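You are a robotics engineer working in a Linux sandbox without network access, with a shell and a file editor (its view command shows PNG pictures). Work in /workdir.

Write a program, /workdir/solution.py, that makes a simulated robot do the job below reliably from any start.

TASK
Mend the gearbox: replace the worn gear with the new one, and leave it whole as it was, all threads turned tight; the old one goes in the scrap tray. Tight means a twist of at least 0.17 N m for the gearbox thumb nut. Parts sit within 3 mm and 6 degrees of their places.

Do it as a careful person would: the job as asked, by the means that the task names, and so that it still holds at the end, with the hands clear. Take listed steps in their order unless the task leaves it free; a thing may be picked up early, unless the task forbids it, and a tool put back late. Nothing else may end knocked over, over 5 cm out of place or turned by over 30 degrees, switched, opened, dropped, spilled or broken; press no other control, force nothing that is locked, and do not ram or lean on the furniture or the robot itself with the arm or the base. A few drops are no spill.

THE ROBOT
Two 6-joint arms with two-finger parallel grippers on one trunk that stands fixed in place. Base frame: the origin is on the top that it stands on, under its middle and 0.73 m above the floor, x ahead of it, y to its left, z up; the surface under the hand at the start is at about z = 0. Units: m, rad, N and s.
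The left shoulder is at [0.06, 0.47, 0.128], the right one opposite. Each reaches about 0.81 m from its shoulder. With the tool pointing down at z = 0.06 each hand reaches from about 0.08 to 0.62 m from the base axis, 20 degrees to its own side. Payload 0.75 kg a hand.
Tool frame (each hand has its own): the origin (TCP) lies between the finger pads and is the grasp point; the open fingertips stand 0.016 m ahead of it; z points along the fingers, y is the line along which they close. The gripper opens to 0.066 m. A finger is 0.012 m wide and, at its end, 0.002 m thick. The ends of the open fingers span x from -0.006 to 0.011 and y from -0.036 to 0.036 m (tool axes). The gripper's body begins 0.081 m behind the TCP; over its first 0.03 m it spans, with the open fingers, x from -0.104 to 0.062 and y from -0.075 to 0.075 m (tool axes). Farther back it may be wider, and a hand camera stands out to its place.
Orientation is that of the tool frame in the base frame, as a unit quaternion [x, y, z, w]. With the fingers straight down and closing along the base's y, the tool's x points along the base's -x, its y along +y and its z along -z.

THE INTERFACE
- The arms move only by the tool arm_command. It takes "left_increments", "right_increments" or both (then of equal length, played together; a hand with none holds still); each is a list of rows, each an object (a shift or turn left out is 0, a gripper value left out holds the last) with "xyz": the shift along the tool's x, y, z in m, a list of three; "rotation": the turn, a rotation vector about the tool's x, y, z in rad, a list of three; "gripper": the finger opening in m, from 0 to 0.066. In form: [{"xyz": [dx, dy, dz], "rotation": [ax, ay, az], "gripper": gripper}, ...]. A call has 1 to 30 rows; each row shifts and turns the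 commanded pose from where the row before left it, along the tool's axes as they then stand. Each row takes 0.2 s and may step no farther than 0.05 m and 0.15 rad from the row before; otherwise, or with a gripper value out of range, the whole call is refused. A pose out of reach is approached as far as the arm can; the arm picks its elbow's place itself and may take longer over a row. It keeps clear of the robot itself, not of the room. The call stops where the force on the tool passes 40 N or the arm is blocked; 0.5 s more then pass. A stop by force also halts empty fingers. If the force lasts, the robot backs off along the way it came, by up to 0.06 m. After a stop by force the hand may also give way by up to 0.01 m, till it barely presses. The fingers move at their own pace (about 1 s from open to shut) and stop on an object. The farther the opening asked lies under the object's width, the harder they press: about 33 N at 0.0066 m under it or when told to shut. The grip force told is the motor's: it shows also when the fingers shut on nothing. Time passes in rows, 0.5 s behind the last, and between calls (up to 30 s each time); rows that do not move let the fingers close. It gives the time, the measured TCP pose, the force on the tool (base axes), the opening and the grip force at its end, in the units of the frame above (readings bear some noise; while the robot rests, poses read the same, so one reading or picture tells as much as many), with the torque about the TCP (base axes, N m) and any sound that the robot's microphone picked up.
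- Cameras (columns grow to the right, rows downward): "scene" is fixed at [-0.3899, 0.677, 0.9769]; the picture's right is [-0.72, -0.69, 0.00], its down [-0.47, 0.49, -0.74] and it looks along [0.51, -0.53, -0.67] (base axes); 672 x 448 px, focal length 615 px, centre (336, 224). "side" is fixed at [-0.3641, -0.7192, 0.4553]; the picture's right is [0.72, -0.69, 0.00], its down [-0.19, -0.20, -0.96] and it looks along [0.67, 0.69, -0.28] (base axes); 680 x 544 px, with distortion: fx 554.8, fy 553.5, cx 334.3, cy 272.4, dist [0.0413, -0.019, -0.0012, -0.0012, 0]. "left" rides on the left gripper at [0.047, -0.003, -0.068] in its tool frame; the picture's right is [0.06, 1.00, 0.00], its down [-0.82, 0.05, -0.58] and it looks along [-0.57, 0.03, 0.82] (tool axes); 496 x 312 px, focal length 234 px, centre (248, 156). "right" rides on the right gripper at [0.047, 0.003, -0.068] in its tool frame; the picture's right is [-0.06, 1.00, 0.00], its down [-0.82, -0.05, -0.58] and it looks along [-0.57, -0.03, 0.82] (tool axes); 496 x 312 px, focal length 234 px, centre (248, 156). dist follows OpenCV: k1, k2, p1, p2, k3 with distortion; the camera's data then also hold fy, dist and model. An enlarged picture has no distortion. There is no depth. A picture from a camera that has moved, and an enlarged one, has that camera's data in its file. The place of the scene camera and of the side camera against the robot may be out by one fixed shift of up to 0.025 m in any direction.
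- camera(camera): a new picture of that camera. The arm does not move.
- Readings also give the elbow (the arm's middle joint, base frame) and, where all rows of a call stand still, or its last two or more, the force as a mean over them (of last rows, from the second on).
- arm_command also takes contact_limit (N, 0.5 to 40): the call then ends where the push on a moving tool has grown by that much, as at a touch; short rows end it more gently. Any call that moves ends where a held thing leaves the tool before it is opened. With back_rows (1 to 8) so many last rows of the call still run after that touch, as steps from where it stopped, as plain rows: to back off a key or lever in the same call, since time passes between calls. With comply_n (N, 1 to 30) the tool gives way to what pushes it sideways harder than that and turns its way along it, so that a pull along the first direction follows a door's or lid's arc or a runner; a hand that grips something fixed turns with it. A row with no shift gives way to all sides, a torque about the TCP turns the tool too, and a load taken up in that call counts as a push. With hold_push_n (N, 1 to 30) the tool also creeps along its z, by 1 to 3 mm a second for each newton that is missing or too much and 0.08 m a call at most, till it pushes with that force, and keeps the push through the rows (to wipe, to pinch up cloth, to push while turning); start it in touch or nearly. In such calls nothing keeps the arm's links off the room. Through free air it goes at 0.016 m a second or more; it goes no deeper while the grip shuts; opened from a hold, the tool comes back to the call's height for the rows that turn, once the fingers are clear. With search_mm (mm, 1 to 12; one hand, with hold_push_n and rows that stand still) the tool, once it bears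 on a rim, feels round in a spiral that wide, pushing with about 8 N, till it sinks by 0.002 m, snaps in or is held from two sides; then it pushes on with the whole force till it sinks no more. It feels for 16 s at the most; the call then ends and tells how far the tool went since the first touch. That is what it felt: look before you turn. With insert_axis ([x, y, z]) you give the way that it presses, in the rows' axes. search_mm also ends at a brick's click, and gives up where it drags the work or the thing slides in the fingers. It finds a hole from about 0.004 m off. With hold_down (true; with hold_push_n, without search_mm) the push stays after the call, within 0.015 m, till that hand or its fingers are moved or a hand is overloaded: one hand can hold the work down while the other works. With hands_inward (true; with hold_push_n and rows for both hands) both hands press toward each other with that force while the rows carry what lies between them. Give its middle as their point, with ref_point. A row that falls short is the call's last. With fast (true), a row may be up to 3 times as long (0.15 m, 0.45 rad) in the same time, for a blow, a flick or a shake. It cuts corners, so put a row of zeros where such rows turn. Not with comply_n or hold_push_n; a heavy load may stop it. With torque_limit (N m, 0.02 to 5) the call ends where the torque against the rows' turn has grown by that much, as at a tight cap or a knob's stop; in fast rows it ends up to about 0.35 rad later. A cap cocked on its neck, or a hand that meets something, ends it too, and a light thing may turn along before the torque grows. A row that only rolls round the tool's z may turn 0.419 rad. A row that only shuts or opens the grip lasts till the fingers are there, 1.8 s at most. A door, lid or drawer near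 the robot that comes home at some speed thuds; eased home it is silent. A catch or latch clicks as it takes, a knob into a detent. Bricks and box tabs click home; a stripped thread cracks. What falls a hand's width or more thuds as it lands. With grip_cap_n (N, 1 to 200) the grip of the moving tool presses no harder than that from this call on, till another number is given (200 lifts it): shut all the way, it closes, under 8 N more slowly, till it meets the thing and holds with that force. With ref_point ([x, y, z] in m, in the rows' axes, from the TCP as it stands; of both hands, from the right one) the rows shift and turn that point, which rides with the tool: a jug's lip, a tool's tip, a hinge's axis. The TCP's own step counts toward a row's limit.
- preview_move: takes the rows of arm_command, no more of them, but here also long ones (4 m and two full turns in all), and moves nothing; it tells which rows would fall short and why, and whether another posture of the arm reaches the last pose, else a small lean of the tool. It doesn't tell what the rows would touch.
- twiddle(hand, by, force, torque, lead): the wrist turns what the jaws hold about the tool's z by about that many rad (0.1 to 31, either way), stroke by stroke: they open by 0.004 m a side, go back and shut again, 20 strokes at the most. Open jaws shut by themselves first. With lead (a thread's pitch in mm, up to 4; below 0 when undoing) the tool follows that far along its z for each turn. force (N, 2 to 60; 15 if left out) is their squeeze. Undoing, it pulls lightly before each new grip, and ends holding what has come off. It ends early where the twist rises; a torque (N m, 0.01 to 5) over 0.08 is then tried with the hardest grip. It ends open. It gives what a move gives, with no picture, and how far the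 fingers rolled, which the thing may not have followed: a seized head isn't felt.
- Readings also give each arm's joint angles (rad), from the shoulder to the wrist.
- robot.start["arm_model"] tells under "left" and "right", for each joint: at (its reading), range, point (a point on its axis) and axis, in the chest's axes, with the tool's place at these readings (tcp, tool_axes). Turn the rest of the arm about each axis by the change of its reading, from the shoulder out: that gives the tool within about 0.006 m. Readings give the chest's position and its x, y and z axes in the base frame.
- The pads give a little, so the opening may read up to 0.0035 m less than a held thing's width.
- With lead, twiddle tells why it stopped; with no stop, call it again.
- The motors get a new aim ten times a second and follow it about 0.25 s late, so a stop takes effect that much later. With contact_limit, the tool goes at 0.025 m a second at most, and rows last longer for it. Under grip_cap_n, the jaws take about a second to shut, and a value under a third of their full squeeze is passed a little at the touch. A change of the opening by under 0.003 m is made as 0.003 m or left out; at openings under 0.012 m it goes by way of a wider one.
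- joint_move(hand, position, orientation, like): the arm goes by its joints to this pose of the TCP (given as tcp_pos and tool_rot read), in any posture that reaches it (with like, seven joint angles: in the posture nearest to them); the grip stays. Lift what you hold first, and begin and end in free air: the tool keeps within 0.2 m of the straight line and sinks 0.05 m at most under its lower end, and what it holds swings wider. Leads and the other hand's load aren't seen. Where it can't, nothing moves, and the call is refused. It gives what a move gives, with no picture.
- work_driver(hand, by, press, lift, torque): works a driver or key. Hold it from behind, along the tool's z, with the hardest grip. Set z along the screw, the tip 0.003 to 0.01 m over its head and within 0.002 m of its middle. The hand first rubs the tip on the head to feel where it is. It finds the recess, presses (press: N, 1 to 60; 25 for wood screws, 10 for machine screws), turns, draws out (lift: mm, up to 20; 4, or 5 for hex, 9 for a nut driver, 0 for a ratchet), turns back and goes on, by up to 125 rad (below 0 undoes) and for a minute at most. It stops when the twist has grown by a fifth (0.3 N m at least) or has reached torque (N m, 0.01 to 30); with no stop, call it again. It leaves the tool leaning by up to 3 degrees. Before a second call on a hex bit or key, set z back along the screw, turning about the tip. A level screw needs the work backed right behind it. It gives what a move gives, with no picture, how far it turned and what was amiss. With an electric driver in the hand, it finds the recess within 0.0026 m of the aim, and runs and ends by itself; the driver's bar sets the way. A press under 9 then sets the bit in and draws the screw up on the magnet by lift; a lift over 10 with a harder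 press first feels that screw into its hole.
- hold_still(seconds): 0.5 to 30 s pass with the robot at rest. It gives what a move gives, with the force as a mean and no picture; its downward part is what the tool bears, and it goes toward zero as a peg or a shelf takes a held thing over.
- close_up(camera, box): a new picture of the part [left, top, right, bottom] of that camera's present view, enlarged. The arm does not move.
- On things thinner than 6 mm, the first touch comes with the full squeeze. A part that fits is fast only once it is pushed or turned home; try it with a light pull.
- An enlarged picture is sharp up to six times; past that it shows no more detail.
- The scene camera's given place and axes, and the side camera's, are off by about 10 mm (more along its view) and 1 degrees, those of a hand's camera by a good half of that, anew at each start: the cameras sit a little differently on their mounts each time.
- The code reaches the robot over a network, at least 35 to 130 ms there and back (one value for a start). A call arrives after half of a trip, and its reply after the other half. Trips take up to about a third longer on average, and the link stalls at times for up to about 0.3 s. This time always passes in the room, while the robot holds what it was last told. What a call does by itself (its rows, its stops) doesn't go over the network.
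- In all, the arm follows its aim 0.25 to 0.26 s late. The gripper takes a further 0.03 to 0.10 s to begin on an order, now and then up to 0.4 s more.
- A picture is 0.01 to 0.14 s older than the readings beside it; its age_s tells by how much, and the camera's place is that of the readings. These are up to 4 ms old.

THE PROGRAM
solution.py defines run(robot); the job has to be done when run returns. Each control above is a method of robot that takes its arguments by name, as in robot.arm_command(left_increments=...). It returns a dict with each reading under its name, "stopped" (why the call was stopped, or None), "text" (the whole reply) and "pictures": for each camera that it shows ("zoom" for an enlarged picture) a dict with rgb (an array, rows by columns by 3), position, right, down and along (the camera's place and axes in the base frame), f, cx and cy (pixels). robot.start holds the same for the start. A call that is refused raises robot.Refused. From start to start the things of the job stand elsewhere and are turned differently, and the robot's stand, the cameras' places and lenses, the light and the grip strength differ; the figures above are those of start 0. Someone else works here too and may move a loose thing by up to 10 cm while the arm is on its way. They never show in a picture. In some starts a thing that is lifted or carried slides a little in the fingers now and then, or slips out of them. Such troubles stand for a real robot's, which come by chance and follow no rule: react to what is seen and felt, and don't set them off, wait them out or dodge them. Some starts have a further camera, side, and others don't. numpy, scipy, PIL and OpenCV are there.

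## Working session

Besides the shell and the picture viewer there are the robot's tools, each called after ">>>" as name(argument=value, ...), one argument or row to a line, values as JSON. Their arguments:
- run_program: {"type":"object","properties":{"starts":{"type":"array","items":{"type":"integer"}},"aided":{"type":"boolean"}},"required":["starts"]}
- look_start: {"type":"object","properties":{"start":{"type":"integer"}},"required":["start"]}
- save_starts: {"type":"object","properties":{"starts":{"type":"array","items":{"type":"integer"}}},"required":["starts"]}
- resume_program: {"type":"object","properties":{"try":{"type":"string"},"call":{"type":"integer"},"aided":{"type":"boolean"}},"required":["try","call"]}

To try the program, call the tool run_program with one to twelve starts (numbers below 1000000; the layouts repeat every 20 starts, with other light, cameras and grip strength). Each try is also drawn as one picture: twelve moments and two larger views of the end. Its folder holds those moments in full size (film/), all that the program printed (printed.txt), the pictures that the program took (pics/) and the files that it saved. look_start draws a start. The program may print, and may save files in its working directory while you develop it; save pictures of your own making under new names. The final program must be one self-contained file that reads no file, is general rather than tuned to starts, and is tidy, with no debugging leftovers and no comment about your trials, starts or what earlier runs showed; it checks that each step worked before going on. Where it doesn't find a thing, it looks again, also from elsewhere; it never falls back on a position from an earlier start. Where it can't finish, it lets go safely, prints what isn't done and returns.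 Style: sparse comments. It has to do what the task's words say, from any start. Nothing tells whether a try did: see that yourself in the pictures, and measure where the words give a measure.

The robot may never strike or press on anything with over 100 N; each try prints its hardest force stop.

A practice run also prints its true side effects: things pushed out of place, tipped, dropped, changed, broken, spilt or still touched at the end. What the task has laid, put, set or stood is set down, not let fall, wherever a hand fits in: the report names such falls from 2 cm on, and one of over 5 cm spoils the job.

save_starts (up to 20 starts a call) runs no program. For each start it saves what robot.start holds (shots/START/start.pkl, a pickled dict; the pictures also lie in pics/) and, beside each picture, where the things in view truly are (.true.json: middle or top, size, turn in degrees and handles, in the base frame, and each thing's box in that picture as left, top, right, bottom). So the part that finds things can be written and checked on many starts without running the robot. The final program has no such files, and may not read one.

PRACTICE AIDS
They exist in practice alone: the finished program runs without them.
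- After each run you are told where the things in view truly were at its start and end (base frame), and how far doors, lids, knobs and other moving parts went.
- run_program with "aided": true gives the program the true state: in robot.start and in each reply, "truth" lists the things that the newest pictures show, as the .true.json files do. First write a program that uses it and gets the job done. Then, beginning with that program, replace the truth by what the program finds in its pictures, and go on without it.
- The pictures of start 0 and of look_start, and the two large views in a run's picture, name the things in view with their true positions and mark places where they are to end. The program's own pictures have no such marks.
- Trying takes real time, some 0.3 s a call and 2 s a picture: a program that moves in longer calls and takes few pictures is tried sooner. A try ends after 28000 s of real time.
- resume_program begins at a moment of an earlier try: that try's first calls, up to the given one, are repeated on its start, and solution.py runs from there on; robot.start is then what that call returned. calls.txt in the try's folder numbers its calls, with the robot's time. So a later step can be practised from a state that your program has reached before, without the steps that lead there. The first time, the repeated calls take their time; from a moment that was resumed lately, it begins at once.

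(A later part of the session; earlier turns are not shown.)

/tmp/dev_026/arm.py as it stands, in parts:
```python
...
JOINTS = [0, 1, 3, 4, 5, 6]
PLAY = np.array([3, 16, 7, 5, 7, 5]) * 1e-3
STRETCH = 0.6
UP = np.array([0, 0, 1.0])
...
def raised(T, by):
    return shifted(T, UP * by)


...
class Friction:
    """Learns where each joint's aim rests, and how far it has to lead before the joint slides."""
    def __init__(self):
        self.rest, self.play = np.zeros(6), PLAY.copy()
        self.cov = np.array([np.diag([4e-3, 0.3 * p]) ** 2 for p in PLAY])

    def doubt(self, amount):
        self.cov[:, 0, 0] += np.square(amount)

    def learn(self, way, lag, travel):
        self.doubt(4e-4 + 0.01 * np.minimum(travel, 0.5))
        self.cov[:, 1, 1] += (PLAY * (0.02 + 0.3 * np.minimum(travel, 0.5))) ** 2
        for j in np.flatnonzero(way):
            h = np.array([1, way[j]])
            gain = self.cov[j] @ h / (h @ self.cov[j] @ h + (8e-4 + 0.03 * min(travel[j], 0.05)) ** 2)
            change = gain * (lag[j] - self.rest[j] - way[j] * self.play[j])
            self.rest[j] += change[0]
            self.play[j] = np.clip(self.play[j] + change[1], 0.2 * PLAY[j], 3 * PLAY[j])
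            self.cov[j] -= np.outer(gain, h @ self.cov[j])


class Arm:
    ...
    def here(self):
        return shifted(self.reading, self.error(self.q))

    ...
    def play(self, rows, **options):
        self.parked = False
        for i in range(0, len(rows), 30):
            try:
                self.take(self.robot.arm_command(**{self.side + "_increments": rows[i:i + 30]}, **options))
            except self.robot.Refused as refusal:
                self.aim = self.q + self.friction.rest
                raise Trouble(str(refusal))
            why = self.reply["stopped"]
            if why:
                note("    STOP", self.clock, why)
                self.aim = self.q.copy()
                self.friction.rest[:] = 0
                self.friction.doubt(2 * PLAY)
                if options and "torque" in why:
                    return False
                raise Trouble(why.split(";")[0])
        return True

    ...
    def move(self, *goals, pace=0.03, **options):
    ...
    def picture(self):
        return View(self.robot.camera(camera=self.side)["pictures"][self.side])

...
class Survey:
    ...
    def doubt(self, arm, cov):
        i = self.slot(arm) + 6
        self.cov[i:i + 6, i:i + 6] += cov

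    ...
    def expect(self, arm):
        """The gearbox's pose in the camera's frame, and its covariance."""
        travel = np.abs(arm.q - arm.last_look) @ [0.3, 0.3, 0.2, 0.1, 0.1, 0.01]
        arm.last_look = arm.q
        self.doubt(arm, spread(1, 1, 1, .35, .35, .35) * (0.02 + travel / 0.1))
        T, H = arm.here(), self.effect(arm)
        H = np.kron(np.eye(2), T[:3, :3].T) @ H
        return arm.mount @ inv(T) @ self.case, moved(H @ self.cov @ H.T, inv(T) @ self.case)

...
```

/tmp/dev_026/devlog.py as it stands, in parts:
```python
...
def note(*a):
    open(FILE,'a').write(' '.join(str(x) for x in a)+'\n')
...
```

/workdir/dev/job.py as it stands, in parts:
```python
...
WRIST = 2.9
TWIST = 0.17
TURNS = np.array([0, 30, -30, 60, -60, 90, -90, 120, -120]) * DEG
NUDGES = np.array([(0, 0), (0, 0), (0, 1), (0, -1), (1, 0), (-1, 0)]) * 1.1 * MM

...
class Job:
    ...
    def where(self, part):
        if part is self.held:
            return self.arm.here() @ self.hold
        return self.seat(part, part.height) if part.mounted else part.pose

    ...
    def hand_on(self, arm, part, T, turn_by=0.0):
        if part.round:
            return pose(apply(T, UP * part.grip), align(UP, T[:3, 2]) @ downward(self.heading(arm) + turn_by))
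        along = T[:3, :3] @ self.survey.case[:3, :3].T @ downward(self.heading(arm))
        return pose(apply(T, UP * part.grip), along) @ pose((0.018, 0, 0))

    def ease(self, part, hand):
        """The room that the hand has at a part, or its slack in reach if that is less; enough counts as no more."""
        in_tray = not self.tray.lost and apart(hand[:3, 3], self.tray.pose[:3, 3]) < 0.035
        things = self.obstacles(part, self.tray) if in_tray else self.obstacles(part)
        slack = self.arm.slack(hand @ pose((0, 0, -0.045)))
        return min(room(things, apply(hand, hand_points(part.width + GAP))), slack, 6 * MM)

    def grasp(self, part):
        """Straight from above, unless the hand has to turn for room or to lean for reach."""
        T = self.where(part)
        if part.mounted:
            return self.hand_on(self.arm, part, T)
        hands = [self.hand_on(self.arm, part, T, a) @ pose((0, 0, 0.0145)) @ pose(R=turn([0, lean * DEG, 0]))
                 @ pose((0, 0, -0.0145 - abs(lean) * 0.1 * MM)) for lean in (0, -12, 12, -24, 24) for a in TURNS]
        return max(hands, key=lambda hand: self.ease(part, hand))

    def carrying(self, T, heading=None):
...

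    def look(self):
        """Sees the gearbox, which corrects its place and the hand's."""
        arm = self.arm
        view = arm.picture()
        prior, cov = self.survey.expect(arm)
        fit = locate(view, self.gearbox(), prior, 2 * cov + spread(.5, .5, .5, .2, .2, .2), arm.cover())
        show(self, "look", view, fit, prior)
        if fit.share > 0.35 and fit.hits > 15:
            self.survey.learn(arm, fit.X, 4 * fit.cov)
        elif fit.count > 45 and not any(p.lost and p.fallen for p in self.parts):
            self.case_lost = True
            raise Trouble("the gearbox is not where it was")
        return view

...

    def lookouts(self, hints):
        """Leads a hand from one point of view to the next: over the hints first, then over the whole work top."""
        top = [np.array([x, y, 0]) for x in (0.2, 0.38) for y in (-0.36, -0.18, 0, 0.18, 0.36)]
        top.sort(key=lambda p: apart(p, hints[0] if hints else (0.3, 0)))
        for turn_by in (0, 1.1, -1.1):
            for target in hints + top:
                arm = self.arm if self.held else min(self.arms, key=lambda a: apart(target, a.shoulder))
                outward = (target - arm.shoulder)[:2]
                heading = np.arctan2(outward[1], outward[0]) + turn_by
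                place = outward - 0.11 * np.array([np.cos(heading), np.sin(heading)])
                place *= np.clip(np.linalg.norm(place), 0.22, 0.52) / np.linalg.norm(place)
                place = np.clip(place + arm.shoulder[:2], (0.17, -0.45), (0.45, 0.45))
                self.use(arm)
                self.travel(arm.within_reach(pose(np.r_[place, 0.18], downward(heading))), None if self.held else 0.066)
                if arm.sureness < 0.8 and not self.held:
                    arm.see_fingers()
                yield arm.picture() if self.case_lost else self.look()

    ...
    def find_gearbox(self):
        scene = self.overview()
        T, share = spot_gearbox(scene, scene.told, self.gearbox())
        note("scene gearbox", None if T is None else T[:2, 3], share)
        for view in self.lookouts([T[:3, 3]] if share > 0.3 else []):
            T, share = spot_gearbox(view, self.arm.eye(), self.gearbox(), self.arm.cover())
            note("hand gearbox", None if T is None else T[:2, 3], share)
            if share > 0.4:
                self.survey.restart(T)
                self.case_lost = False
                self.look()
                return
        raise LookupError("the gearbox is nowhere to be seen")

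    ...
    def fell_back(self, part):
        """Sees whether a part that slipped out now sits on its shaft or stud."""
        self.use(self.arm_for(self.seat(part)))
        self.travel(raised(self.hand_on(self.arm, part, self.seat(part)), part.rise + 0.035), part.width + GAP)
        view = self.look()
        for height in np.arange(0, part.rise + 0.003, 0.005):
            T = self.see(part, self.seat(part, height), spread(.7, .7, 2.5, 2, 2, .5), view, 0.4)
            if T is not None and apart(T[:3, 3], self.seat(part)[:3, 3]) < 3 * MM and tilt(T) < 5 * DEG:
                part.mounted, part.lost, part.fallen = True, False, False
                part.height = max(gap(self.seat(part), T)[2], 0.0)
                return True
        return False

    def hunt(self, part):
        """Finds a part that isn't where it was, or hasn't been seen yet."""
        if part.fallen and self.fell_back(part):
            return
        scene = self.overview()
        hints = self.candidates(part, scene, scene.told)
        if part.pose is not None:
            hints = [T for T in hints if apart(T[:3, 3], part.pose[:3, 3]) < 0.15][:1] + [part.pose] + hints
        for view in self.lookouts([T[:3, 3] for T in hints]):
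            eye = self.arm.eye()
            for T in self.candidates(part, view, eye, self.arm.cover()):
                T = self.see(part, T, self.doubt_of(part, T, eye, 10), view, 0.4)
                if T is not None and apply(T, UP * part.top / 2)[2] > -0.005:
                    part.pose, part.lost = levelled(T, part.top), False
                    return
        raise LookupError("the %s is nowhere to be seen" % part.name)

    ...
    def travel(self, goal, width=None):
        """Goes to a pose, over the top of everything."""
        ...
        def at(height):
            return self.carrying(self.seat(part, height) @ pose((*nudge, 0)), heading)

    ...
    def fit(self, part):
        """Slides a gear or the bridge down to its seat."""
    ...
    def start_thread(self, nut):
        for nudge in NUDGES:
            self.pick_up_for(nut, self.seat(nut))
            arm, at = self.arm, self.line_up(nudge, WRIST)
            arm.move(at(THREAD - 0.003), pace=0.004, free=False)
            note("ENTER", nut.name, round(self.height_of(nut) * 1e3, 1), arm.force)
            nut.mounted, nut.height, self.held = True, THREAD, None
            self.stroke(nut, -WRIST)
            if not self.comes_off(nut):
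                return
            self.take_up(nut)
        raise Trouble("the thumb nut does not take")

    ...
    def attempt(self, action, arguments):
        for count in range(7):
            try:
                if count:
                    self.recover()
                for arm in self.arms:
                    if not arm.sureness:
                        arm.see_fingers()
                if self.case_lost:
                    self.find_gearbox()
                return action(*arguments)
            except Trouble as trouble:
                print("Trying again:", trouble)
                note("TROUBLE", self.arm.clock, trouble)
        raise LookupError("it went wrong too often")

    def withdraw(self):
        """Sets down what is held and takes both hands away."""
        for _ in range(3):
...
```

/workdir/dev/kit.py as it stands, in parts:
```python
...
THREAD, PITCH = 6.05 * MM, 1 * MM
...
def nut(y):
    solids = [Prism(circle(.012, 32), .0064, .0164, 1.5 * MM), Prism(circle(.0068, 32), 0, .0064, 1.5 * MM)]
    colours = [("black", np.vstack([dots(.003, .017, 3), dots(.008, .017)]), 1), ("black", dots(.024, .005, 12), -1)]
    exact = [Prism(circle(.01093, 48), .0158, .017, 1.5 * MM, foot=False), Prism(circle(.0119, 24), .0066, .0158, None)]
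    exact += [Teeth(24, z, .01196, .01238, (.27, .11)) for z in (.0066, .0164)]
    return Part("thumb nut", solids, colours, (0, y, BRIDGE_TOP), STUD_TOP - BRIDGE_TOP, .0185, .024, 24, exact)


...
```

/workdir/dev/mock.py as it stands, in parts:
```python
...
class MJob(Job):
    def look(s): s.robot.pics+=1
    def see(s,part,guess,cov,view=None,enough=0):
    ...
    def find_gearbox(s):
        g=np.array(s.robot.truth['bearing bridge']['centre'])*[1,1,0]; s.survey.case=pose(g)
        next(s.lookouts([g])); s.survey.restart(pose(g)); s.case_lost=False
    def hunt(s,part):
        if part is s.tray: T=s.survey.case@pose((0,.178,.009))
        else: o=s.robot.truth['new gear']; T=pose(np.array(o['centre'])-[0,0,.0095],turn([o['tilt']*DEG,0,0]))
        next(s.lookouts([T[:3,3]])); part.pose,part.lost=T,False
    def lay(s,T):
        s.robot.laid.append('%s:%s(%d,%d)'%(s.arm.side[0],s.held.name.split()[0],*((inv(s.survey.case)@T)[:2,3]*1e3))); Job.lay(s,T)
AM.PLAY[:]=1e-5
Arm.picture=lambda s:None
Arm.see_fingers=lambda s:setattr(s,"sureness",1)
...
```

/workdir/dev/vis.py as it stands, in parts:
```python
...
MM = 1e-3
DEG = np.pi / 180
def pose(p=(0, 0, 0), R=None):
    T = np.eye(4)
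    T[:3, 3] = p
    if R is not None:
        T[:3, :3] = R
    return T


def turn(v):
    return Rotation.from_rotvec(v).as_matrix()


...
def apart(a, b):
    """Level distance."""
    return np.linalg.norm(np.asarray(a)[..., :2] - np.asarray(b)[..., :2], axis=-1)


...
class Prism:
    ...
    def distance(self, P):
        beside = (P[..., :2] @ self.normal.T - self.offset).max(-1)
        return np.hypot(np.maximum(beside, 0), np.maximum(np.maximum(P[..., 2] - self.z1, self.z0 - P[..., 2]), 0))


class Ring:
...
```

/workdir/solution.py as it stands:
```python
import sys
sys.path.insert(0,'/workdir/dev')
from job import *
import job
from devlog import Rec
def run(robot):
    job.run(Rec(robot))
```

```bash
cd /workdir; cp -r dev /tmp/dev_028; python3 - <<'E'
import re
def sub(f,a,b,n=1):
    s=open(f).read(); assert s.count(a)==n,(f,a,s.count(a)); open(f,'w').write(s.replace(a,b))
A,J,V='dev/arm.py','dev/job.py','dev/vis.py'
sub(A,"PLAY = np.array([3, 16, 7, 5, 7, 5]) * 1e-3","PLAY = np.array([3, 17.5, 8.5, 4, 5, 3.5]) * 1e-3\nLEVERS = np.array([0.3, 0.3, 0.2, 0.1, 0.1, 0.01])")
sub(A,"self.cov = np.array([np.diag([4e-3, 0.3 * p]) ** 2 for p in PLAY])","self.cov = np.tile(np.diag([4e-3, 1.2e-3]) ** 2, (6, 1, 1))")
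sub(A,"""        self.doubt(4e-4 + 0.01 * np.minimum(travel, 0.5))
        self.cov[:, 1, 1] += (PLAY * (0.02 + 0.3 * np.minimum(travel, 0.5))) ** 2
""","""        self.doubt(8e-4 + 0.01 * np.minimum(travel, 0.5) + 0.02 * min(travel @ LEVERS, 0.2))
        self.cov[:, 1, 1] += 1.3e-4 ** 2
""")
sub(A,"(8e-4 + 0.03 * min(travel[j], 0.05))","(1.4e-3 + 0.03 * min(travel[j], 0.05))")
sub(A,"self.play[j] = np.clip(self.play[j] + change[1], 0.2 * PLAY[j], 3 * PLAY[j])","self.play[j] = np.clip(self.play[j] + change[1], 0.5 * PLAY[j], 2 * PLAY[j])")
sub(A,"self.friction.doubt(2 * PLAY)","self.friction.doubt(0.004 + PLAY)")
sub(A,"np.abs(arm.q - arm.last_look) @ [0.3, 0.3, 0.2, 0.1, 0.1, 0.01]","np.abs(arm.q - arm.last_look) @ LEVERS")
sub(V,"""        beside = (P[..., :2] @ self.normal.T - self.offset).max(-1)
        return np.hypot(np.maximum(beside, 0), np.maximum(np.maximum(P[..., 2] - self.z1, self.z0 - P[..., 2]), 0))
""","""        beside = (P[..., :2] @ self.normal.T - self.offset).max(-1)
        over = np.maximum(P[..., 2] - self.z1, self.z0 - P[..., 2])
        return np.where((beside > 0) & (over > 0), np.hypot(beside, over), np.maximum(beside, over))
""")
sub(J,'''        """Straight from above, unless the hand has to turn for room or to lean for reach."""
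''','''        """Straight from above, unless the hand has to turn or shift for room, or to lean for reach."""
''')
sub(J,"""        hands = [self.hand_on(self.arm, part, T, a) @ pose((0, 0, 0.0145)) @ pose(R=turn([0, lean * DEG, 0]))
                 @ pose((0, 0, -0.0145 - abs(lean) * 0.1 * MM)) for lean in (0, -12, 12, -24, 24) for a in TURNS]
        return max(hands, key=lambda hand: self.ease(part, hand))
""","""        if part.round:
            hands = [self.hand_on(self.arm, part, T, a) for a in TURNS]
        else:
            shifts = [pose((x, y, 0)) for x in (0, -0.02, -0.04) for y in (0, 0.004, -0.004)]
            hands = [self.hand_on(self.arm, part, T) @ shift for shift in shifts]
        leans = [pose(TIP, turn([0, a * DEG, 0])) @ pose(-TIP - UP * abs(a) * 0.1 * MM) for a in (0, -12, 12, -24, 24)]
        return max((hand @ lean for lean in leans for hand in hands), key=lambda hand: self.ease(part, hand))
""")
sub(J,"TWIST = 0.17\n","TWIST = 0.17\nTIP = np.array([0, 0, 0.0145])\n")
sub(J,'''    def look(self):
        """Sees the gearbox, which corrects its place and the hand's."""''','''    def look(self, needed=True):
        """Sees the gearbox, which corrects its place and the hand's."""''')
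sub(J,"elif fit.count > 45 and not any(p.lost and p.fallen for p in self.parts):","elif needed and fit.count > 45:")
sub(J,"yield arm.picture() if self.case_lost else self.look()","yield arm.picture() if self.case_lost else self.look(needed=False)")
sub(J,"""        view = self.look()
        for height in np.arange""","""        view = self.look(needed=False)
        for height in np.arange""")
sub(J,"    def lookouts(self, hints):","    def lookouts(self, hints, middle):")
sub(J,'''over the hints first, then over the whole work top."""''','''over the hints, then over the whole top, from a middle out."""''')
sub(J,"top.sort(key=lambda p: apart(p, hints[0] if hints else (0.3, 0)))","top.sort(key=lambda p: apart(p, middle))")
sub(J,"self.lookouts([T[:3, 3]] if share > 0.3 else []):","self.lookouts([T[:3, 3]] if share > 0.3 else [], (0.3, 0)):")
sub(J,"""        for view in self.lookouts([T[:3, 3] for T in hints]):""","""        middle = self.survey.case if part.pose is None else part.pose
        for view in self.lookouts([T[:3, 3] for T in hints], middle[:3, 3]):""")
sub(J,"""            nut.mounted, nut.height, self.held = True, THREAD, None
""","""            if apart(self.where(nut)[:3, 3], at(0) @ self.hold[:, 3]) > 2.2 * MM:
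                arm.move(raised(arm.here(), 0.012), pace=0.008, free=False)
                continue
            nut.mounted, nut.height, self.held = True, THREAD, None
""")
sub(J,"""        for count in range(7):
            try:
                if count:""","""        bumps = 0
        for count in range(7):
            try:
                if count:""")
sub(J,"""                note("TROUBLE", self.arm.clock, trouble)
""","""                note("TROUBLE", self.arm.clock, trouble)
                bumps += "force" in str(trouble)
                if bumps == 3:
                    raise LookupError("the hand keeps meeting something")
""")
sub('dev/mock.py',"next(s.lookouts([g]))","next(s.lookouts([g],g))")
sub('dev/mock.py',"next(s.lookouts([T[:3,3]]))","next(s.lookouts([T[:3,3]],T[:3,3]))")
sub('dev/mock.py',"def look(s):","def look(s,needed=True):")
sub('dev/mock.py',"AM.PLAY[:]=1e-5","AM.PLAY[:]=1e-5\nAM.Friction.learn=lambda *a:None")
E
time python3 dev/mock.py 2>&1 | cut -c1-220
```

```text
The gearbox is mended.
0 t 557 calls 228 pics 109 far 0.536 room (np.float64(0.0151), 97, array([0.265, 0.145, 0.022])) short [] l:thumb(90,110) r:thumb(0,-149) l:bridge(150,110) l:middle(90,10) l:worn(0,178) r:new(90,-59)
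The gearbox is mended.
1 t 547 calls 222 pics 104 far 0.518 room (np.float64(0.0232), 190, array([ 0.275, -0.165,  0.022])) short [] l:thumb(110,120) r:thumb(50,-149) r:bridge(110,-79) r:middle(-29,-159) l:worn(0,178)
The gearbox is mended.
2 t 529 calls 218 pics 103 far 0.545 room (np.float64(0.0064), 241, array([0.175, 0.063, 0.036])) short [] r:thumb(40,-149) r:thumb(160,-199) r:bridge(100,-79) r:middle(150,60) r:worn(0,178)
The gearbox is mended.
3 t 548 calls 223 pics 104 far 0.518 room (np.float64(0.0218), 208, array([ 0.325, -0.113,  0.021])) short [] l:thumb(110,120) r:thumb(-89,-139) r:bridge(100,-79) r:middle(-9,-159) l:worn(0,178)
The gearbox is mended.
4 t 560 calls 229 pics 109 far 0.536 room (np.float64(0.0153), 99, array([0.265, 0.145, 0.024])) short [] l:thumb(90,110) r:thumb(0,-149) l:bridge(150,110) l:middle(80,10) l:worn(0,178) r:new(90,-59)
The gearbox is mended.
5 t 546 calls 220 pics 104 far 0.506 room (np.float64(0.0223), 447, array([ 0.255, -0.155,  0.025])) short [] l:thumb(110,140) r:thumb(80,-139) r:bridge(140,0) r:middle(0,-159) l:worn(0,178)
The gearbox is mended.
6 t 564 calls 231 pics 109 far 0.530 room (np.float64(0.0218), 206, array([ 0.425, -0.163,  0.021])) short [] l:thumb(110,160) r:thumb(40,-149) r:bridge(100,-79) r:middle(-39,-159) r:worn(-159,40) l:worn(0,178)
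The gearbox is mended.
7 t 516 calls 213 pics 103 far 0.545 room (np.float64(0.0065), 234, array([0.175, 0.063, 0.036])) short [] r:thumb(90,20) r:thumb(90,-89) r:bridge(150,-19) r:middle(50,-159) r:worn(0,178)
The gearbox is mended.
8 t 550 calls 226 pics 104 far 0.526 room (np.float64(0.022), 190, array([ 0.145, -0.205,  0.022])) short [] l:thumb(110,140) r:thumb(-79,-139) r:bridge(140,0) r:middle(0,-159) l:worn(0,178)
The gearbox is mended.
9 t 547 calls 222 pics 104 far 0.526 room (np.float64(0.0225), 447, array([ 0.145, -0.205,  0.025])) short [] l:thumb(110,140) r:thumb(-79,-139) r:bridge(140,0) r:middle(0,-159) l:worn(0,178)
The gearbox is mended.
10 t 562 calls 228 pics 109 far 0.536 room (np.float64(0.0153), 101, array([0.235, 0.125, 0.024])) short [] l:thumb(-89,90) r:thumb(0,-149) l:bridge(140,90) l:middle(-159,0) l:worn(0,178) r:new(-159,-89)
The gearbox is mended.
11 t 516 calls 215 pics 103 far 0.529 room (np.float64(0.0064), 233, array([0.275, 0.013, 0.036])) short [] r:thumb(-89,90) r:thumb(80,-139) r:bridge(140,30) r:middle(0,-159) r:worn(0,178)
The gearbox is mended.
12 t 542 calls 219 pics 104 far 0.536 room (np.float64(0.0218), 187, array([ 0.185, -0.155,  0.022])) short [] l:thumb(110,120) r:thumb(-89,-139) r:bridge(140,-39) r:middle(-9,-159) l:worn(0,178)
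The gearbox is mended.
13 t 549 calls 222 pics 104 far 0.520 room (np.float64(0.0206), 192, array([ 0.255, -0.205,  0.022])) short [] l:thumb(110,190) r:thumb(80,-139) r:bridge(150,60) r:middle(0,-159) l:worn(0,178)
The gearbox is mended.
14 t 517 calls 212 pics 103 far 0.546 room (np.float64(0.0066), 235, array([0.175, 0.063, 0.036])) short [] r:thumb(90,20) r:thumb(90,-89) r:bridge(150,-19) r:middle(50,-159) r:worn(0,178)
The gearbox is mended.
15 t 575 calls 234 pics 109 far 0.535 room (np.float64(0.0234), 187, array([ 0.325, -0.165,  0.024])) short [] l:thumb(110,120) r:thumb(0,-149) r:bridge(-89,0) r:middle(100,-69) l:worn(0,178) r:new(-159,-39)
The gearbox is mended.
16 t 548 calls 220 pics 104 far 0.504 room (np.float64(0.0207), 191, array([ 0.335, -0.215,  0.024])) short [] l:thumb(110,120) r:thumb(160,-199) r:bridge(100,-79) r:middle(0,-159) l:worn(0,178)
The gearbox is mended.
17 t 567 calls 231 pics 109 far 0.531 room (np.float64(0.0215), 189, array([ 0.385, -0.265,  0.024])) short [] l:thumb(110,160) r:thumb(60,-199) r:bridge(110,-79) r:middle(-69,-159) r:worn(-159,40) l:worn(0,178)
The gearbox is mended.
18 t 550 calls 224 pics 104 far 0.526 room (np.float64(0.0207), 192, array([ 0.385, -0.265,  0.024])) short [] l:thumb(110,120) r:thumb(160,-199) r:bridge(100,-79) r:middle(-19,-159) l:worn(0,178)
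The gearbox is mended.
19 t 561 calls 229 pics 109 far 0.533 room (np.float64(0.0116), 273, array([ 0.196, -0.046,  0.032])) short [] l:thumb(-89,90) r:thumb(0,-149) l:bridge(150,30) l:middle(110,180) l:worn(0,178) r:new(-79,-79)
real	4m35.751s
user	4m27.296s
sys	0m8.262s
```

```bash
cd /workdir; python3 dev/build.py dev
```

```text
(no output)
```

>>> run_program(
  starts=[168,170,172,173,174,175,176,177,178,179,180,181],
  aided=true,
)

```text
start 168: the program ran to its end; ended at 681 s after 387 calls; force stops 0; side effects: none; picture: runs/029_start168/film.png
truly, at the start (base frame, m): output gear middle [0.225, -0.101, 0.048], turned -90.0 degrees; new gear middle [0.341, -0.256, 0.019], turned 24.0 degrees; middle gear middle [0.225, -0.065, 0.058], turned -90.0 degrees; bearing bridge middle [0.225, -0.065, 0.077], turned -90.0 degrees; gearbox thumb nut middle [0.225, 0.023, 0.089], turned -90.0 degrees; gearbox thumb nut middle [0.225, -0.153, 0.089], turned -90.0 degrees; worn gear middle [0.225, -0.029, 0.053], turned -90.0 degrees; scrap top [0.225, 0.113, 0.013], turned -90.0 degrees; gearbox case middle [0.25, -0.065, 0.049], turned -90.0 degrees; gearbox board middle [0.26, -0.065, 0.005], turned -90.0 degrees; gearbox leaflet middle [0.532, -0.062, 0.133], turned -91.0 degrees; scrap tray middle [0.225, 0.113, 0.02], turned -90.0 degrees; dust cloth middle [0.401, 0.324, 0.001], its own corners [[0.268, 0.46, 0.002], [0.264, 0.2, 0.001], [0.527, 0.193, 0.001], [0.53, 0.453, 0.002]], 100% lying open
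truly, at the end (base frame, m): output gear middle [0.229, -0.101, 0.048], turned -88.0 degrees; new gear middle [0.228, -0.029, 0.053], turned 25.0 degrees; middle gear middle [0.229, -0.065, 0.058], turned -88.0 degrees; bearing bridge middle [0.229, -0.065, 0.077], turned -88.0 degrees; gearbox thumb nut middle [0.226, 0.023, 0.089], turned 49.0 degrees; gearbox thumb nut middle [0.231, -0.153, 0.089], turned 40.0 degrees; worn gear middle [0.228, 0.11, 0.023], turned -89.0 degrees; scrap top [0.227, 0.112, 0.013], turned -90.0 degrees; dust cloth middle [0.401, 0.324, 0.001], its own corners [[0.268, 0.46, 0.002], [0.264, 0.2, 0.001], [0.527, 0.193, 0.001], [0.53, 0.453, 0.002]], 100% lying open; scrap tray middle [0.227, 0.112, 0.02], turned -90.0 degrees; gearbox leaflet middle [0.532, -0.062, 0.133], turned -91.0 degrees; gearbox board middle [0.261, -0.066, 0.005], turned -90.0 degrees; gearbox case middle [0.253, -0.064, 0.049], turned -88.0 degrees
The gearbox is mended.

start 170: the program ran to its end; ended at 699 s after 383 calls; force stops 0; side effects: none; picture: runs/029_start170/film.png
truly, at the start (base frame, m): output gear middle [0.325, -0.001, 0.048], turned -90.0 degrees; new gear middle [0.474, -0.16, 0.019], turned -100.0 degrees; middle gear middle [0.325, 0.035, 0.058], turned -90.0 degrees; bearing bridge middle [0.325, 0.035, 0.077], turned -90.0 degrees; gearbox thumb nut middle [0.325, 0.123, 0.089], turned -90.0 degrees; gearbox thumb nut middle [0.325, -0.053, 0.089], turned -90.0 degrees; worn gear middle [0.325, 0.071, 0.053], turned -90.0 degrees; scrap top [0.325, 0.213, 0.013], turned -90.0 degrees; gearbox case middle [0.35, 0.035, 0.049], turned -90.0 degrees; gearbox board middle [0.36, 0.035, 0.005],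 turned -90.0 degrees; scrap tray middle [0.325, 0.213, 0.02], turned -90.0 degrees; gearbox leaflet middle [0.636, 0.058, 0.133], turned -90.0 degrees; dust cloth middle [0.501, 0.424, 0.001], its own corners [[0.368, 0.56, 0.002], [0.364, 0.3, 0.001], [0.627, 0.293, 0.001], [0.63, 0.553, 0.002]], 100% lying open
truly, at the end (base frame, m): output gear middle [0.324, 0.001, 0.048], turned -90.0 degrees; new gear middle [0.324, 0.073, 0.053], turned -101.0 degrees; middle gear middle [0.324, 0.037, 0.058], turned -91.0 degrees; bearing bridge middle [0.324, 0.036, 0.077], turned -90.0 degrees; gearbox thumb nut middle [0.325, 0.125, 0.089], turned 48.0 degrees; gearbox thumb nut middle [0.323, -0.051, 0.089], turned 43.0 degrees; worn gear middle [0.326, 0.208, 0.023], turned -90.0 degrees; scrap top [0.325, 0.213, 0.013], turned -90.0 degrees; dust cloth middle [0.501, 0.424, 0.001], its own corners [[0.368, 0.56, 0.002], [0.364, 0.3, 0.001], [0.627, 0.293, 0.001], [0.63, 0.553, 0.002]], 100% lying open; scrap tray middle [0.325, 0.213, 0.02], turned -90.0 degrees; gearbox case middle [0.349, 0.037, 0.049], turned -90.0 degrees; gearbox board middle [0.361, 0.035, 0.005], turned -90.0 degrees
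The gearbox is mended.

start 172: the program ran to its end; ended at 750 s after 410 calls; force stops 0; side effects: none; picture: runs/029_start172/film.png
truly, at the start (base frame, m): output gear middle [0.275, -0.051, 0.048], turned -90.0 degrees; new gear middle [0.35, -0.193, 0.019], turned 28.0 degrees; middle gear middle [0.275, -0.015, 0.058], turned -90.0 degrees; bearing bridge middle [0.275, -0.015, 0.077], turned -90.0 degrees; gearbox thumb nut middle [0.275, 0.073, 0.089], turned -90.0 degrees; gearbox thumb nut middle [0.275, -0.103, 0.089], turned -90.0 degrees; worn gear middle [0.275, 0.021, 0.053], turned -90.0 degrees; scrap top [0.275, 0.163, 0.013], turned -90.0 degrees; gearbox case middle [0.3, -0.015, 0.049], turned -90.0 degrees; scrap tray middle [0.275, 0.163, 0.02], turned -90.0 degrees; gearbox board middle [0.31, -0.015, 0.005], turned -90.0 degrees; gearbox leaflet middle [0.574, 0.008, 0.133], turned -89.0 degrees; dust cloth middle [0.451, 0.374, 0.001], its own corners [[0.318, 0.51, 0.002], [0.314, 0.25, 0.001], [0.577, 0.243, 0.001], [0.58, 0.503, 0.002]], 100% lying open
truly, at the end (base frame, m): output gear middle [0.271, -0.046, 0.048], turned -92.0 degrees; new gear middle [0.273, 0.026, 0.053], turned 26.0 degrees; middle gear middle [0.272, -0.01, 0.058], turned -92.0 degrees; bearing bridge middle [0.273, -0.009, 0.077], turned -92.0 degrees; gearbox thumb nut middle [0.275, 0.078, 0.089], turned 44.0 degrees; gearbox thumb nut middle [0.27, -0.098, 0.089], turned 35.0 degrees; worn gear middle [0.277, 0.163, 0.023], turned -90.0 degrees; scrap top [0.275, 0.166, 0.013], turned -90.0 degrees; dust cloth middle [0.451, 0.374, 0.001], its own corners [[0.318, 0.51, 0.002], [0.314, 0.25, 0.001], [0.577, 0.243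, 0.001], [0.58, 0.503, 0.002]], 100% lying open; scrap tray middle [0.275, 0.166, 0.02], turned -90.0 degrees; gearbox case middle [0.297, -0.01, 0.049], turned -92.0 degrees; gearbox board middle [0.311, -0.011, 0.005], turned -90.0 degrees
The gearbox is mended.

start 173: the program ran to its end; ended at 692 s after 383 calls; force stops 0; side effects: none; picture: runs/029_start173/film.png
truly, at the start (base frame, m): output gear middle [0.175, -0.101, 0.048], turned -90.0 degrees; new gear middle [0.305, -0.162, 0.019], turned -110.0 degrees; middle gear middle [0.175, -0.065, 0.058], turned -90.0 degrees; bearing bridge middle [0.175, -0.065, 0.077], turned -90.0 degrees; gearbox thumb nut middle [0.175, 0.023, 0.089], turned -90.0 degrees; gearbox thumb nut middle [0.175, -0.153, 0.089], turned -90.0 degrees; worn gear middle [0.175, -0.029, 0.053], turned -90.0 degrees; scrap top [0.175, 0.113, 0.013], turned -90.0 degrees; gearbox leaflet middle [0.48, -0.063, 0.133], turned -91.0 degrees; scrap tray middle [0.175, 0.113, 0.02], turned -90.0 degrees; gearbox board middle [0.21, -0.065, 0.005], turned -90.0 degrees; gearbox case middle [0.2, -0.065, 0.049], turned -90.0 degrees; dust cloth middle [0.351, 0.324, 0.001], its own corners [[0.218, 0.46, 0.002], [0.214, 0.2, 0.001], [0.477, 0.193, 0.001], [0.48, 0.453, 0.002]], 100% lying open
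truly, at the end (base frame, m): output gear middle [0.175, -0.098, 0.048], turned -91.0 degrees; new gear middle [0.176, -0.026, 0.053], turned -110.0 degrees; middle gear middle [0.176, -0.062, 0.058], turned -91.0 degrees; bearing bridge middle [0.176, -0.062, 0.077], turned -90.0 degrees; gearbox thumb nut middle [0.176, 0.026, 0.089], turned 18.0 degrees; gearbox thumb nut middle [0.175, -0.15, 0.089], turned 45.0 degrees; worn gear middle [0.175, 0.108, 0.023], turned -91.0 degrees; scrap top [0.176, 0.113, 0.013], turned -90.0 degrees; dust cloth middle [0.351, 0.324, 0.001], its own corners [[0.218, 0.46, 0.002], [0.214, 0.2, 0.001], [0.477, 0.193, 0.001], [0.48, 0.453, 0.002]], 100% lying open; gearbox leaflet middle [0.48, -0.063, 0.133], turned -91.0 degrees; scrap tray middle [0.176, 0.113, 0.02], turned -90.0 degrees; gearbox board middle [0.212, -0.064, 0.005], turned -90.0 degrees; gearbox case middle [0.201, -0.063, 0.049], turned -91.0 degrees
The gearbox is mended.

start 174: the program ran to its end; ended at 665 s after 373 calls; force stops 0; side effects: none; picture: runs/029_start174/film.png
truly, at the start (base frame, m): output gear middle [0.175, -0.151, 0.048], turned -90.0 degrees; new gear middle [0.292, -0.303, 0.019], turned 77.0 degrees; middle gear middle [0.175, -0.115, 0.058], turned -90.0 degrees; bearing bridge middle [0.175, -0.115, 0.077], turned -90.0 degrees; gearbox thumb nut middle [0.175, -0.027, 0.089], turned -90.0 degrees; gearbox thumb nut middle [0.175, -0.203, 0.089], turned -90.0 degrees; worn gear middle [0.175, -0.079, 0.053], turned -90.0 degrees; scrap top [0.175, 0.063, 0.013], turned -90.0 degrees; gearbox leaflet middle [0.475, -0.113, 0.133], turned -90.0 degrees; gearbox case middle [0.2, -0.115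, 0.049], turned -90.0 degrees; gearbox board middle [0.21, -0.115, 0.005], turned -90.0 degrees; dust cloth middle [0.351, 0.274, 0.001], its own corners [[0.218, 0.41, 0.002], [0.214, 0.15, 0.001], [0.477, 0.143, 0.001], [0.48, 0.403, 0.002]], 100% lying open
truly, at the end (base frame, m): output gear middle [0.172, -0.151, 0.048], turned -91.0 degrees; new gear middle [0.173, -0.079, 0.053], turned 74.0 degrees; middle gear middle [0.173, -0.115, 0.058], turned -91.0 degrees; bearing bridge middle [0.172, -0.115, 0.077], turned -91.0 degrees; gearbox thumb nut middle [0.174, -0.027, 0.089], turned 39.0 degrees; gearbox thumb nut middle [0.17, -0.203, 0.089], turned 42.0 degrees; worn gear middle [0.175, 0.065, 0.023], turned -90.0 degrees; scrap top [0.175, 0.063, 0.013], turned -90.0 degrees; dust cloth middle [0.351, 0.274, 0.001], its own corners [[0.218, 0.41, 0.002], [0.214, 0.15, 0.001], [0.477, 0.143, 0.001], [0.48, 0.403, 0.002]], 100% lying open; gearbox leaflet middle [0.475, -0.113, 0.133], turned -90.0 degrees; gearbox board middle [0.21, -0.114, 0.005], turned -90.0 degrees; gearbox case middle [0.197, -0.116, 0.049], turned -91.0 degrees; scrap tray middle [0.175, 0.063, 0.02], turned -90.0 degrees
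The gearbox is mended.

start 175: the program ran to its end; ended at 814 s after 452 calls; force stops 0; side effects: none; picture: runs/029_start175/film.png
truly, at the start (base frame, m): output gear middle [0.325, -0.051, 0.048], turned -90.0 degrees; new gear middle [0.445, -0.183, 0.019], turned 161.0 degrees; middle gear middle [0.325, -0.015, 0.058], turned -90.0 degrees; bearing bridge middle [0.325, -0.015, 0.077], turned -90.0 degrees; gearbox thumb nut middle [0.325, 0.073, 0.089], turned -90.0 degrees; gearbox thumb nut middle [0.325, -0.103, 0.089], turned -90.0 degrees; worn gear middle [0.325, 0.021, 0.053], turned -90.0 degrees; scrap top [0.325, 0.163, 0.013], turned -90.0 degrees; gearbox case middle [0.35, -0.015, 0.049], turned -90.0 degrees; scrap tray middle [0.325, 0.163, 0.02], turned -90.0 degrees; gearbox board middle [0.36, -0.015, 0.005], turned -90.0 degrees; gearbox leaflet middle [0.632, -0.031, 0.133], turned -89.0 degrees; dust cloth middle [0.501, 0.374, 0.001], its own corners [[0.368, 0.51, 0.002], [0.364, 0.25, 0.001], [0.627, 0.243, 0.001], [0.63, 0.503, 0.002]], 100% lying open
truly, at the end (base frame, m): output gear middle [0.32, -0.049, 0.048], turned -91.0 degrees; new gear middle [0.321, 0.023, 0.053], turned 134.0 degrees; middle gear middle [0.321, -0.013, 0.058], turned -91.0 degrees; bearing bridge middle [0.321, -0.012, 0.077], turned -91.0 degrees; gearbox thumb nut middle [0.322, 0.075, 0.089], turned 42.0 degrees; gearbox thumb nut middle [0.319, -0.101, 0.089], turned -7.0 degrees; worn gear middle [0.323, 0.162, 0.023], turned -90.0 degrees; scrap top [0.325, 0.164, 0.013], turned -90.0 degrees; dust cloth middle [0.501, 0.374, 0.001], its own corners [[0.368, 0.51, 0.002], [0.364, 0.25, 0.001], [0.627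, 0.243, 0.001], [0.63, 0.503, 0.002]], 100% lying open; scrap tray middle [0.325, 0.164, 0.02], turned -90.0 degrees; gearbox case middle [0.345, -0.013, 0.049], turned -91.0 degrees; gearbox board middle [0.361, -0.013, 0.005], turned -90.0 degrees
Trying again: the new gear is not where it was
The gearbox is mended.

start 176: the program ran to its end; ended at 660 s after 371 calls; force stops 0; side effects: none; picture: runs/029_start176/film.png
truly, at the start (base frame, m): output gear middle [0.175, -0.051, 0.048], turned -90.0 degrees; new gear middle [0.25, -0.247, 0.016], turned -90.0 degrees; middle gear middle [0.175, -0.015, 0.058], turned -90.0 degrees; bearing bridge middle [0.175, -0.015, 0.077], turned -90.0 degrees; gearbox thumb nut middle [0.175, 0.073, 0.089], turned -90.0 degrees; gearbox thumb nut middle [0.175, -0.103, 0.089], turned -90.0 degrees; worn gear middle [0.175, 0.021, 0.053], turned -90.0 degrees; scrap top [0.175, 0.163, 0.013], turned -90.0 degrees; gearbox leaflet middle [0.478, -0.004, 0.133], turned -91.0 degrees; dust cloth middle [0.351, 0.374, 0.001], its own corners [[0.218, 0.51, 0.002], [0.214, 0.25, 0.001], [0.477, 0.243, 0.001], [0.48, 0.503, 0.002]], 100% lying open; gearbox case middle [0.2, -0.015, 0.049], turned -90.0 degrees; gearbox board middle [0.21, -0.015, 0.005], turned -90.0 degrees; scrap tray middle [0.175, 0.163, 0.02], turned -90.0 degrees
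truly, at the end (base frame, m): output gear middle [0.175, -0.051, 0.048], turned -89.0 degrees; new gear middle [0.174, 0.02, 0.053], turned -89.0 degrees; middle gear middle [0.175, -0.015, 0.058], turned -89.0 degrees; bearing bridge middle [0.174, -0.015, 0.077], turned -89.0 degrees; gearbox thumb nut middle [0.173, 0.073, 0.089], turned 1.0 degrees; gearbox thumb nut middle [0.175, -0.103, 0.089], turned 39.0 degrees; worn gear middle [0.177, 0.159, 0.023], turned -90.0 degrees; scrap top [0.175, 0.162, 0.013], turned -90.0 degrees; dust cloth middle [0.351, 0.374, 0.001], its own corners [[0.218, 0.51, 0.002], [0.214, 0.25, 0.001], [0.477, 0.243, 0.001], [0.48, 0.503, 0.002]], 100% lying open; scrap tray middle [0.175, 0.162, 0.02], turned -90.0 degrees; gearbox leaflet middle [0.478, -0.004, 0.133], turned -91.0 degrees
The gearbox is mended.

start 177: the program ran to its end; ended at 760 s after 439 calls; force stops 0; side effects: none; picture: runs/029_start177/film.png
truly, at the start (base frame, m): output gear middle [0.325, -0.101, 0.048], turned -90.0 degrees; new gear middle [0.336, -0.216, 0.019], turned -3.0 degrees; middle gear middle [0.325, -0.065, 0.058], turned -90.0 degrees; bearing bridge middle [0.325, -0.065, 0.077], turned -90.0 degrees; gearbox thumb nut middle [0.325, 0.023, 0.089], turned -90.0 degrees; gearbox thumb nut middle [0.325, -0.153, 0.089], turned -90.0 degrees; worn gear middle [0.325, -0.029, 0.053], turned -90.0 degrees; scrap top [0.325, 0.113, 0.013], turned -90.0 degrees; scrap tray middle [0.325, 0.113, 0.02], turned -90.0 degrees; gearbox case middle [0.35, -0.065, 0.049], turned -90.0 degrees; gearbox board middle [0.36, -0.065, 0.005], turned -90.0 degrees; gearbox leaflet middle [0.633, -0.044, 0.133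], turned -89.0 degrees; dust cloth middle [0.501, 0.324, 0.001], its own corners [[0.368, 0.46, 0.002], [0.364, 0.2, 0.001], [0.627, 0.193, 0.001], [0.63, 0.453, 0.002]], 100% lying open
truly, at the end (base frame, m): output gear middle [0.324, -0.1, 0.048], turned -89.0 degrees; new gear middle [0.323, -0.028, 0.053], turned -3.0 degrees; middle gear middle [0.324, -0.064, 0.058], turned -89.0 degrees; bearing bridge middle [0.323, -0.063, 0.077], turned -89.0 degrees; gearbox thumb nut middle [0.322, 0.024, 0.089], turned 20.0 degrees; gearbox thumb nut middle [0.325, -0.152, 0.089], turned 44.0 degrees; worn gear middle [0.324, 0.111, 0.023], turned -89.0 degrees; scrap top [0.325, 0.113, 0.013], turned -90.0 degrees; dust cloth middle [0.501, 0.324, 0.001], its own corners [[0.368, 0.46, 0.002], [0.364, 0.2, 0.001], [0.627, 0.193, 0.001], [0.63, 0.453, 0.002]], 100% lying open; scrap tray middle [0.325, 0.113, 0.02], turned -90.0 degrees; gearbox case middle [0.348, -0.064, 0.049], turned -89.0 degrees; gearbox board middle [0.36, -0.065, 0.005], turned -90.0 degrees
The gearbox is mended.

start 178: the program ran to its end; ended at 729 s after 402 calls; force stops 0; side effects: none; picture: runs/029_start178/film.png
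truly, at the start (base frame, m): output gear middle [0.225, -0.101, 0.048], turned -90.0 degrees; new gear middle [0.262, -0.282, 0.019], turned 27.0 degrees; middle gear middle [0.225, -0.065, 0.058], turned -90.0 degrees; bearing bridge middle [0.225, -0.065, 0.077], turned -90.0 degrees; gearbox thumb nut middle [0.225, 0.023, 0.089], turned -90.0 degrees; gearbox thumb nut middle [0.225, -0.153, 0.089], turned -90.0 degrees; worn gear middle [0.225, -0.029, 0.053], turned -90.0 degrees; scrap top [0.225, 0.113, 0.013], turned -90.0 degrees; scrap tray middle [0.225, 0.113, 0.02], turned -90.0 degrees; gearbox leaflet middle [0.531, -0.069, 0.133], turned -89.0 degrees; gearbox case middle [0.25, -0.065, 0.049], turned -90.0 degrees; gearbox board middle [0.26, -0.065, 0.005], turned -90.0 degrees; dust cloth middle [0.401, 0.324, 0.001], its own corners [[0.268, 0.46, 0.002], [0.264, 0.2, 0.001], [0.527, 0.193, 0.001], [0.53, 0.453, 0.002]], 100% lying open
truly, at the end (base frame, m): output gear middle [0.225, -0.099, 0.048], turned -90.0 degrees; new gear middle [0.226, -0.027, 0.053], turned 26.0 degrees; middle gear middle [0.225, -0.063, 0.058], turned -90.0 degrees; bearing bridge middle [0.226, -0.064, 0.077], turned -90.0 degrees; gearbox thumb nut middle [0.226, 0.024, 0.089], turned 17.0 degrees; gearbox thumb nut middle [0.225, -0.152, 0.089], turned 42.0 degrees; worn gear middle [0.222, 0.11, 0.023], turned -90.0 degrees; scrap top [0.225, 0.113, 0.013], turned -90.0 degrees; dust cloth middle [0.401, 0.324, 0.001], its own corners [[0.268, 0.46, 0.002], [0.264, 0.2, 0.001], [0.527, 0.193, 0.001], [0.53, 0.453, 0.002]], 100% lying open; scrap tray middle [0.225, 0.113, 0.02], turned -90.0 degrees; gearbox leaflet middle [0.531, -0.069, 0.133],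 turned -89.0 degrees; gearbox board middle [0.261, -0.064, 0.005], turned -90.0 degrees; gearbox case middle [0.251, -0.064, 0.049], turned -90.0 degrees
The gearbox is mended.

start 179: the program ran to its end; ended at 696 s after 379 calls; force stops 0; side effects: none; picture: runs/029_start179/film.png
truly, at the start (base frame, m): output gear middle [0.275, -0.001, 0.048], turned -90.0 degrees; new gear middle [0.414, -0.144, 0.019], turned -44.0 degrees; middle gear middle [0.275, 0.035, 0.058], turned -90.0 degrees; bearing bridge middle [0.275, 0.035, 0.077], turned -90.0 degrees; gearbox thumb nut middle [0.275, 0.123, 0.089], turned -90.0 degrees; gearbox thumb nut middle [0.275, -0.053, 0.089], turned -90.0 degrees; worn gear middle [0.275, 0.071, 0.053], turned -90.0 degrees; scrap top [0.275, 0.213, 0.013], turned -90.0 degrees; gearbox case middle [0.3, 0.035, 0.049], turned -90.0 degrees; gearbox board middle [0.31, 0.035, 0.005], turned -90.0 degrees; scrap tray middle [0.275, 0.213, 0.02], turned -90.0 degrees; gearbox leaflet middle [0.575, 0.029, 0.133], turned -91.0 degrees; dust cloth middle [0.451, 0.424, 0.001], its own corners [[0.318, 0.56, 0.002], [0.314, 0.3, 0.001], [0.577, 0.293, 0.001], [0.58, 0.553, 0.002]], 100% lying open
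truly, at the end (base frame, m): output gear middle [0.274, -0.001, 0.048], turned -89.0 degrees; new gear middle [0.273, 0.07, 0.053], turned -43.0 degrees; middle gear middle [0.273, 0.035, 0.058], turned -90.0 degrees; bearing bridge middle [0.274, 0.034, 0.077], turned -89.0 degrees; gearbox thumb nut middle [0.272, 0.123, 0.089], turned 46.0 degrees; gearbox thumb nut middle [0.274, -0.053, 0.089], turned 44.0 degrees; worn gear middle [0.275, 0.211, 0.023], turned -90.0 degrees; scrap top [0.275, 0.213, 0.013], turned -90.0 degrees; dust cloth middle [0.451, 0.424, 0.001], its own corners [[0.318, 0.56, 0.002], [0.314, 0.3, 0.001], [0.577, 0.293, 0.001], [0.58, 0.553, 0.002]], 100% lying open; scrap tray middle [0.275, 0.213, 0.02], turned -90.0 degrees; gearbox case middle [0.298, 0.035, 0.049], turned -89.0 degrees; gearbox board middle [0.31, 0.035, 0.005], turned -90.0 degrees
The gearbox is mended.

start 180: the program ran to its end; ended at 728 s after 414 calls; force stops 0; side effects: none; picture: runs/029_start180/film.png
truly, at the start (base frame, m): output gear middle [0.175, -0.001, 0.048], turned -90.0 degrees; new gear middle [0.295, -0.178, 0.019], turned 165.0 degrees; middle gear middle [0.175, 0.035, 0.058], turned -90.0 degrees; bearing bridge middle [0.175, 0.035, 0.077], turned -90.0 degrees; gearbox thumb nut middle [0.175, 0.123, 0.089], turned -90.0 degrees; gearbox thumb nut middle [0.175, -0.053, 0.089], turned -90.0 degrees; worn gear middle [0.175, 0.071, 0.053], turned -90.0 degrees; scrap top [0.175, 0.213, 0.013], turned -90.0 degrees; gearbox case middle [0.2, 0.035, 0.049], turned -90.0 degrees; gearbox board middle [0.21, 0.035, 0.005], turned -90.0 degrees; gearbox leaflet middle [0.486, 0.026, 0.133], turned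 -91.0 degrees; dust cloth middle [0.351, 0.424, 0.001], its own corners [[0.218, 0.56, 0.002], [0.214, 0.3, 0.001], [0.477, 0.293, 0.001], [0.48, 0.553, 0.002]], 100% lying open; scrap tray middle [0.175, 0.213, 0.02], turned -90.0 degrees
truly, at the end (base frame, m): output gear middle [0.175, -0.003, 0.048], turned -91.0 degrees; new gear middle [0.177, 0.068, 0.053], turned 164.0 degrees; middle gear middle [0.176, 0.032, 0.058], turned -91.0 degrees; bearing bridge middle [0.176, 0.032, 0.077], turned -91.0 degrees; gearbox thumb nut middle [0.178, 0.121, 0.089], turned 38.0 degrees; gearbox thumb nut middle [0.173, -0.055, 0.089], turned 39.0 degrees; worn gear middle [0.177, 0.215, 0.023], turned -89.0 degrees; scrap top [0.175, 0.212, 0.013], turned -90.0 degrees; dust cloth middle [0.351, 0.424, 0.001], its own corners [[0.218, 0.56, 0.002], [0.214, 0.3, 0.001], [0.477, 0.293, 0.001], [0.48, 0.553, 0.002]], 100% lying open; scrap tray middle [0.175, 0.212, 0.02], turned -90.0 degrees; gearbox leaflet middle [0.486, 0.026, 0.133], turned -91.0 degrees; gearbox case middle [0.201, 0.032, 0.049], turned -91.0 degrees; gearbox board middle [0.21, 0.032, 0.005], turned -90.0 degrees
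The gearbox is mended.

start 181: the program ran to its end; ended at 667 s after 380 calls; force stops 0; side effects: none; picture: runs/029_start181/film.png
truly, at the start (base frame, m): output gear middle [0.225, -0.051, 0.048], turned -90.0 degrees; new gear middle [0.261, -0.226, 0.019], turned 34.0 degrees; middle gear middle [0.225, -0.015, 0.058], turned -90.0 degrees; bearing bridge middle [0.225, -0.015, 0.077], turned -90.0 degrees; gearbox thumb nut middle [0.225, 0.073, 0.089], turned -90.0 degrees; gearbox thumb nut middle [0.225, -0.103, 0.089], turned -90.0 degrees; worn gear middle [0.225, 0.021, 0.053], turned -90.0 degrees; scrap top [0.225, 0.163, 0.013], turned -90.0 degrees; scrap tray middle [0.225, 0.163, 0.02], turned -90.0 degrees; gearbox case middle [0.25, -0.015, 0.049], turned -90.0 degrees; gearbox leaflet middle [0.528, -0.025, 0.133], turned -89.0 degrees; gearbox board middle [0.26, -0.015, 0.005], turned -90.0 degrees; dust cloth middle [0.401, 0.374, 0.001], its own corners [[0.268, 0.51, 0.002], [0.264, 0.25, 0.001], [0.527, 0.243, 0.001], [0.53, 0.503, 0.002]], 100% lying open
truly, at the end (base frame, m): output gear middle [0.225, -0.051, 0.048], turned -90.0 degrees; new gear middle [0.224, 0.021, 0.053], turned 34.0 degrees; middle gear middle [0.224, -0.015, 0.058], turned -92.0 degrees; bearing bridge middle [0.225, -0.015, 0.077], turned -90.0 degrees; gearbox thumb nut middle [0.224, 0.073, 0.089], turned 42.0 degrees; gearbox thumb nut middle [0.225, -0.103, 0.089], turned 42.0 degrees; worn gear middle [0.225, 0.162, 0.023], turned -91.0 degrees; scrap top [0.226, 0.164, 0.013], turned -90.0 degrees; dust cloth middle [0.401, 0.374, 0.001], its own corners [[0.268, 0.51, 0.002], [0.264, 0.25, 0.001], [0.527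, 0.243, 0.001], [0.53, 0.503, 0.002]], 100% lying open; scrap tray middle [0.226, 0.164, 0.02], turned -90.0 degrees; gearbox leaflet middle [0.528, -0.025, 0.133], turned -89.0 degrees; gearbox board middle [0.261, -0.014, 0.005], turned -90.0 degrees; gearbox case middle [0.249, -0.015, 0.049], turned -90.0 degrees
The gearbox is mended.
```

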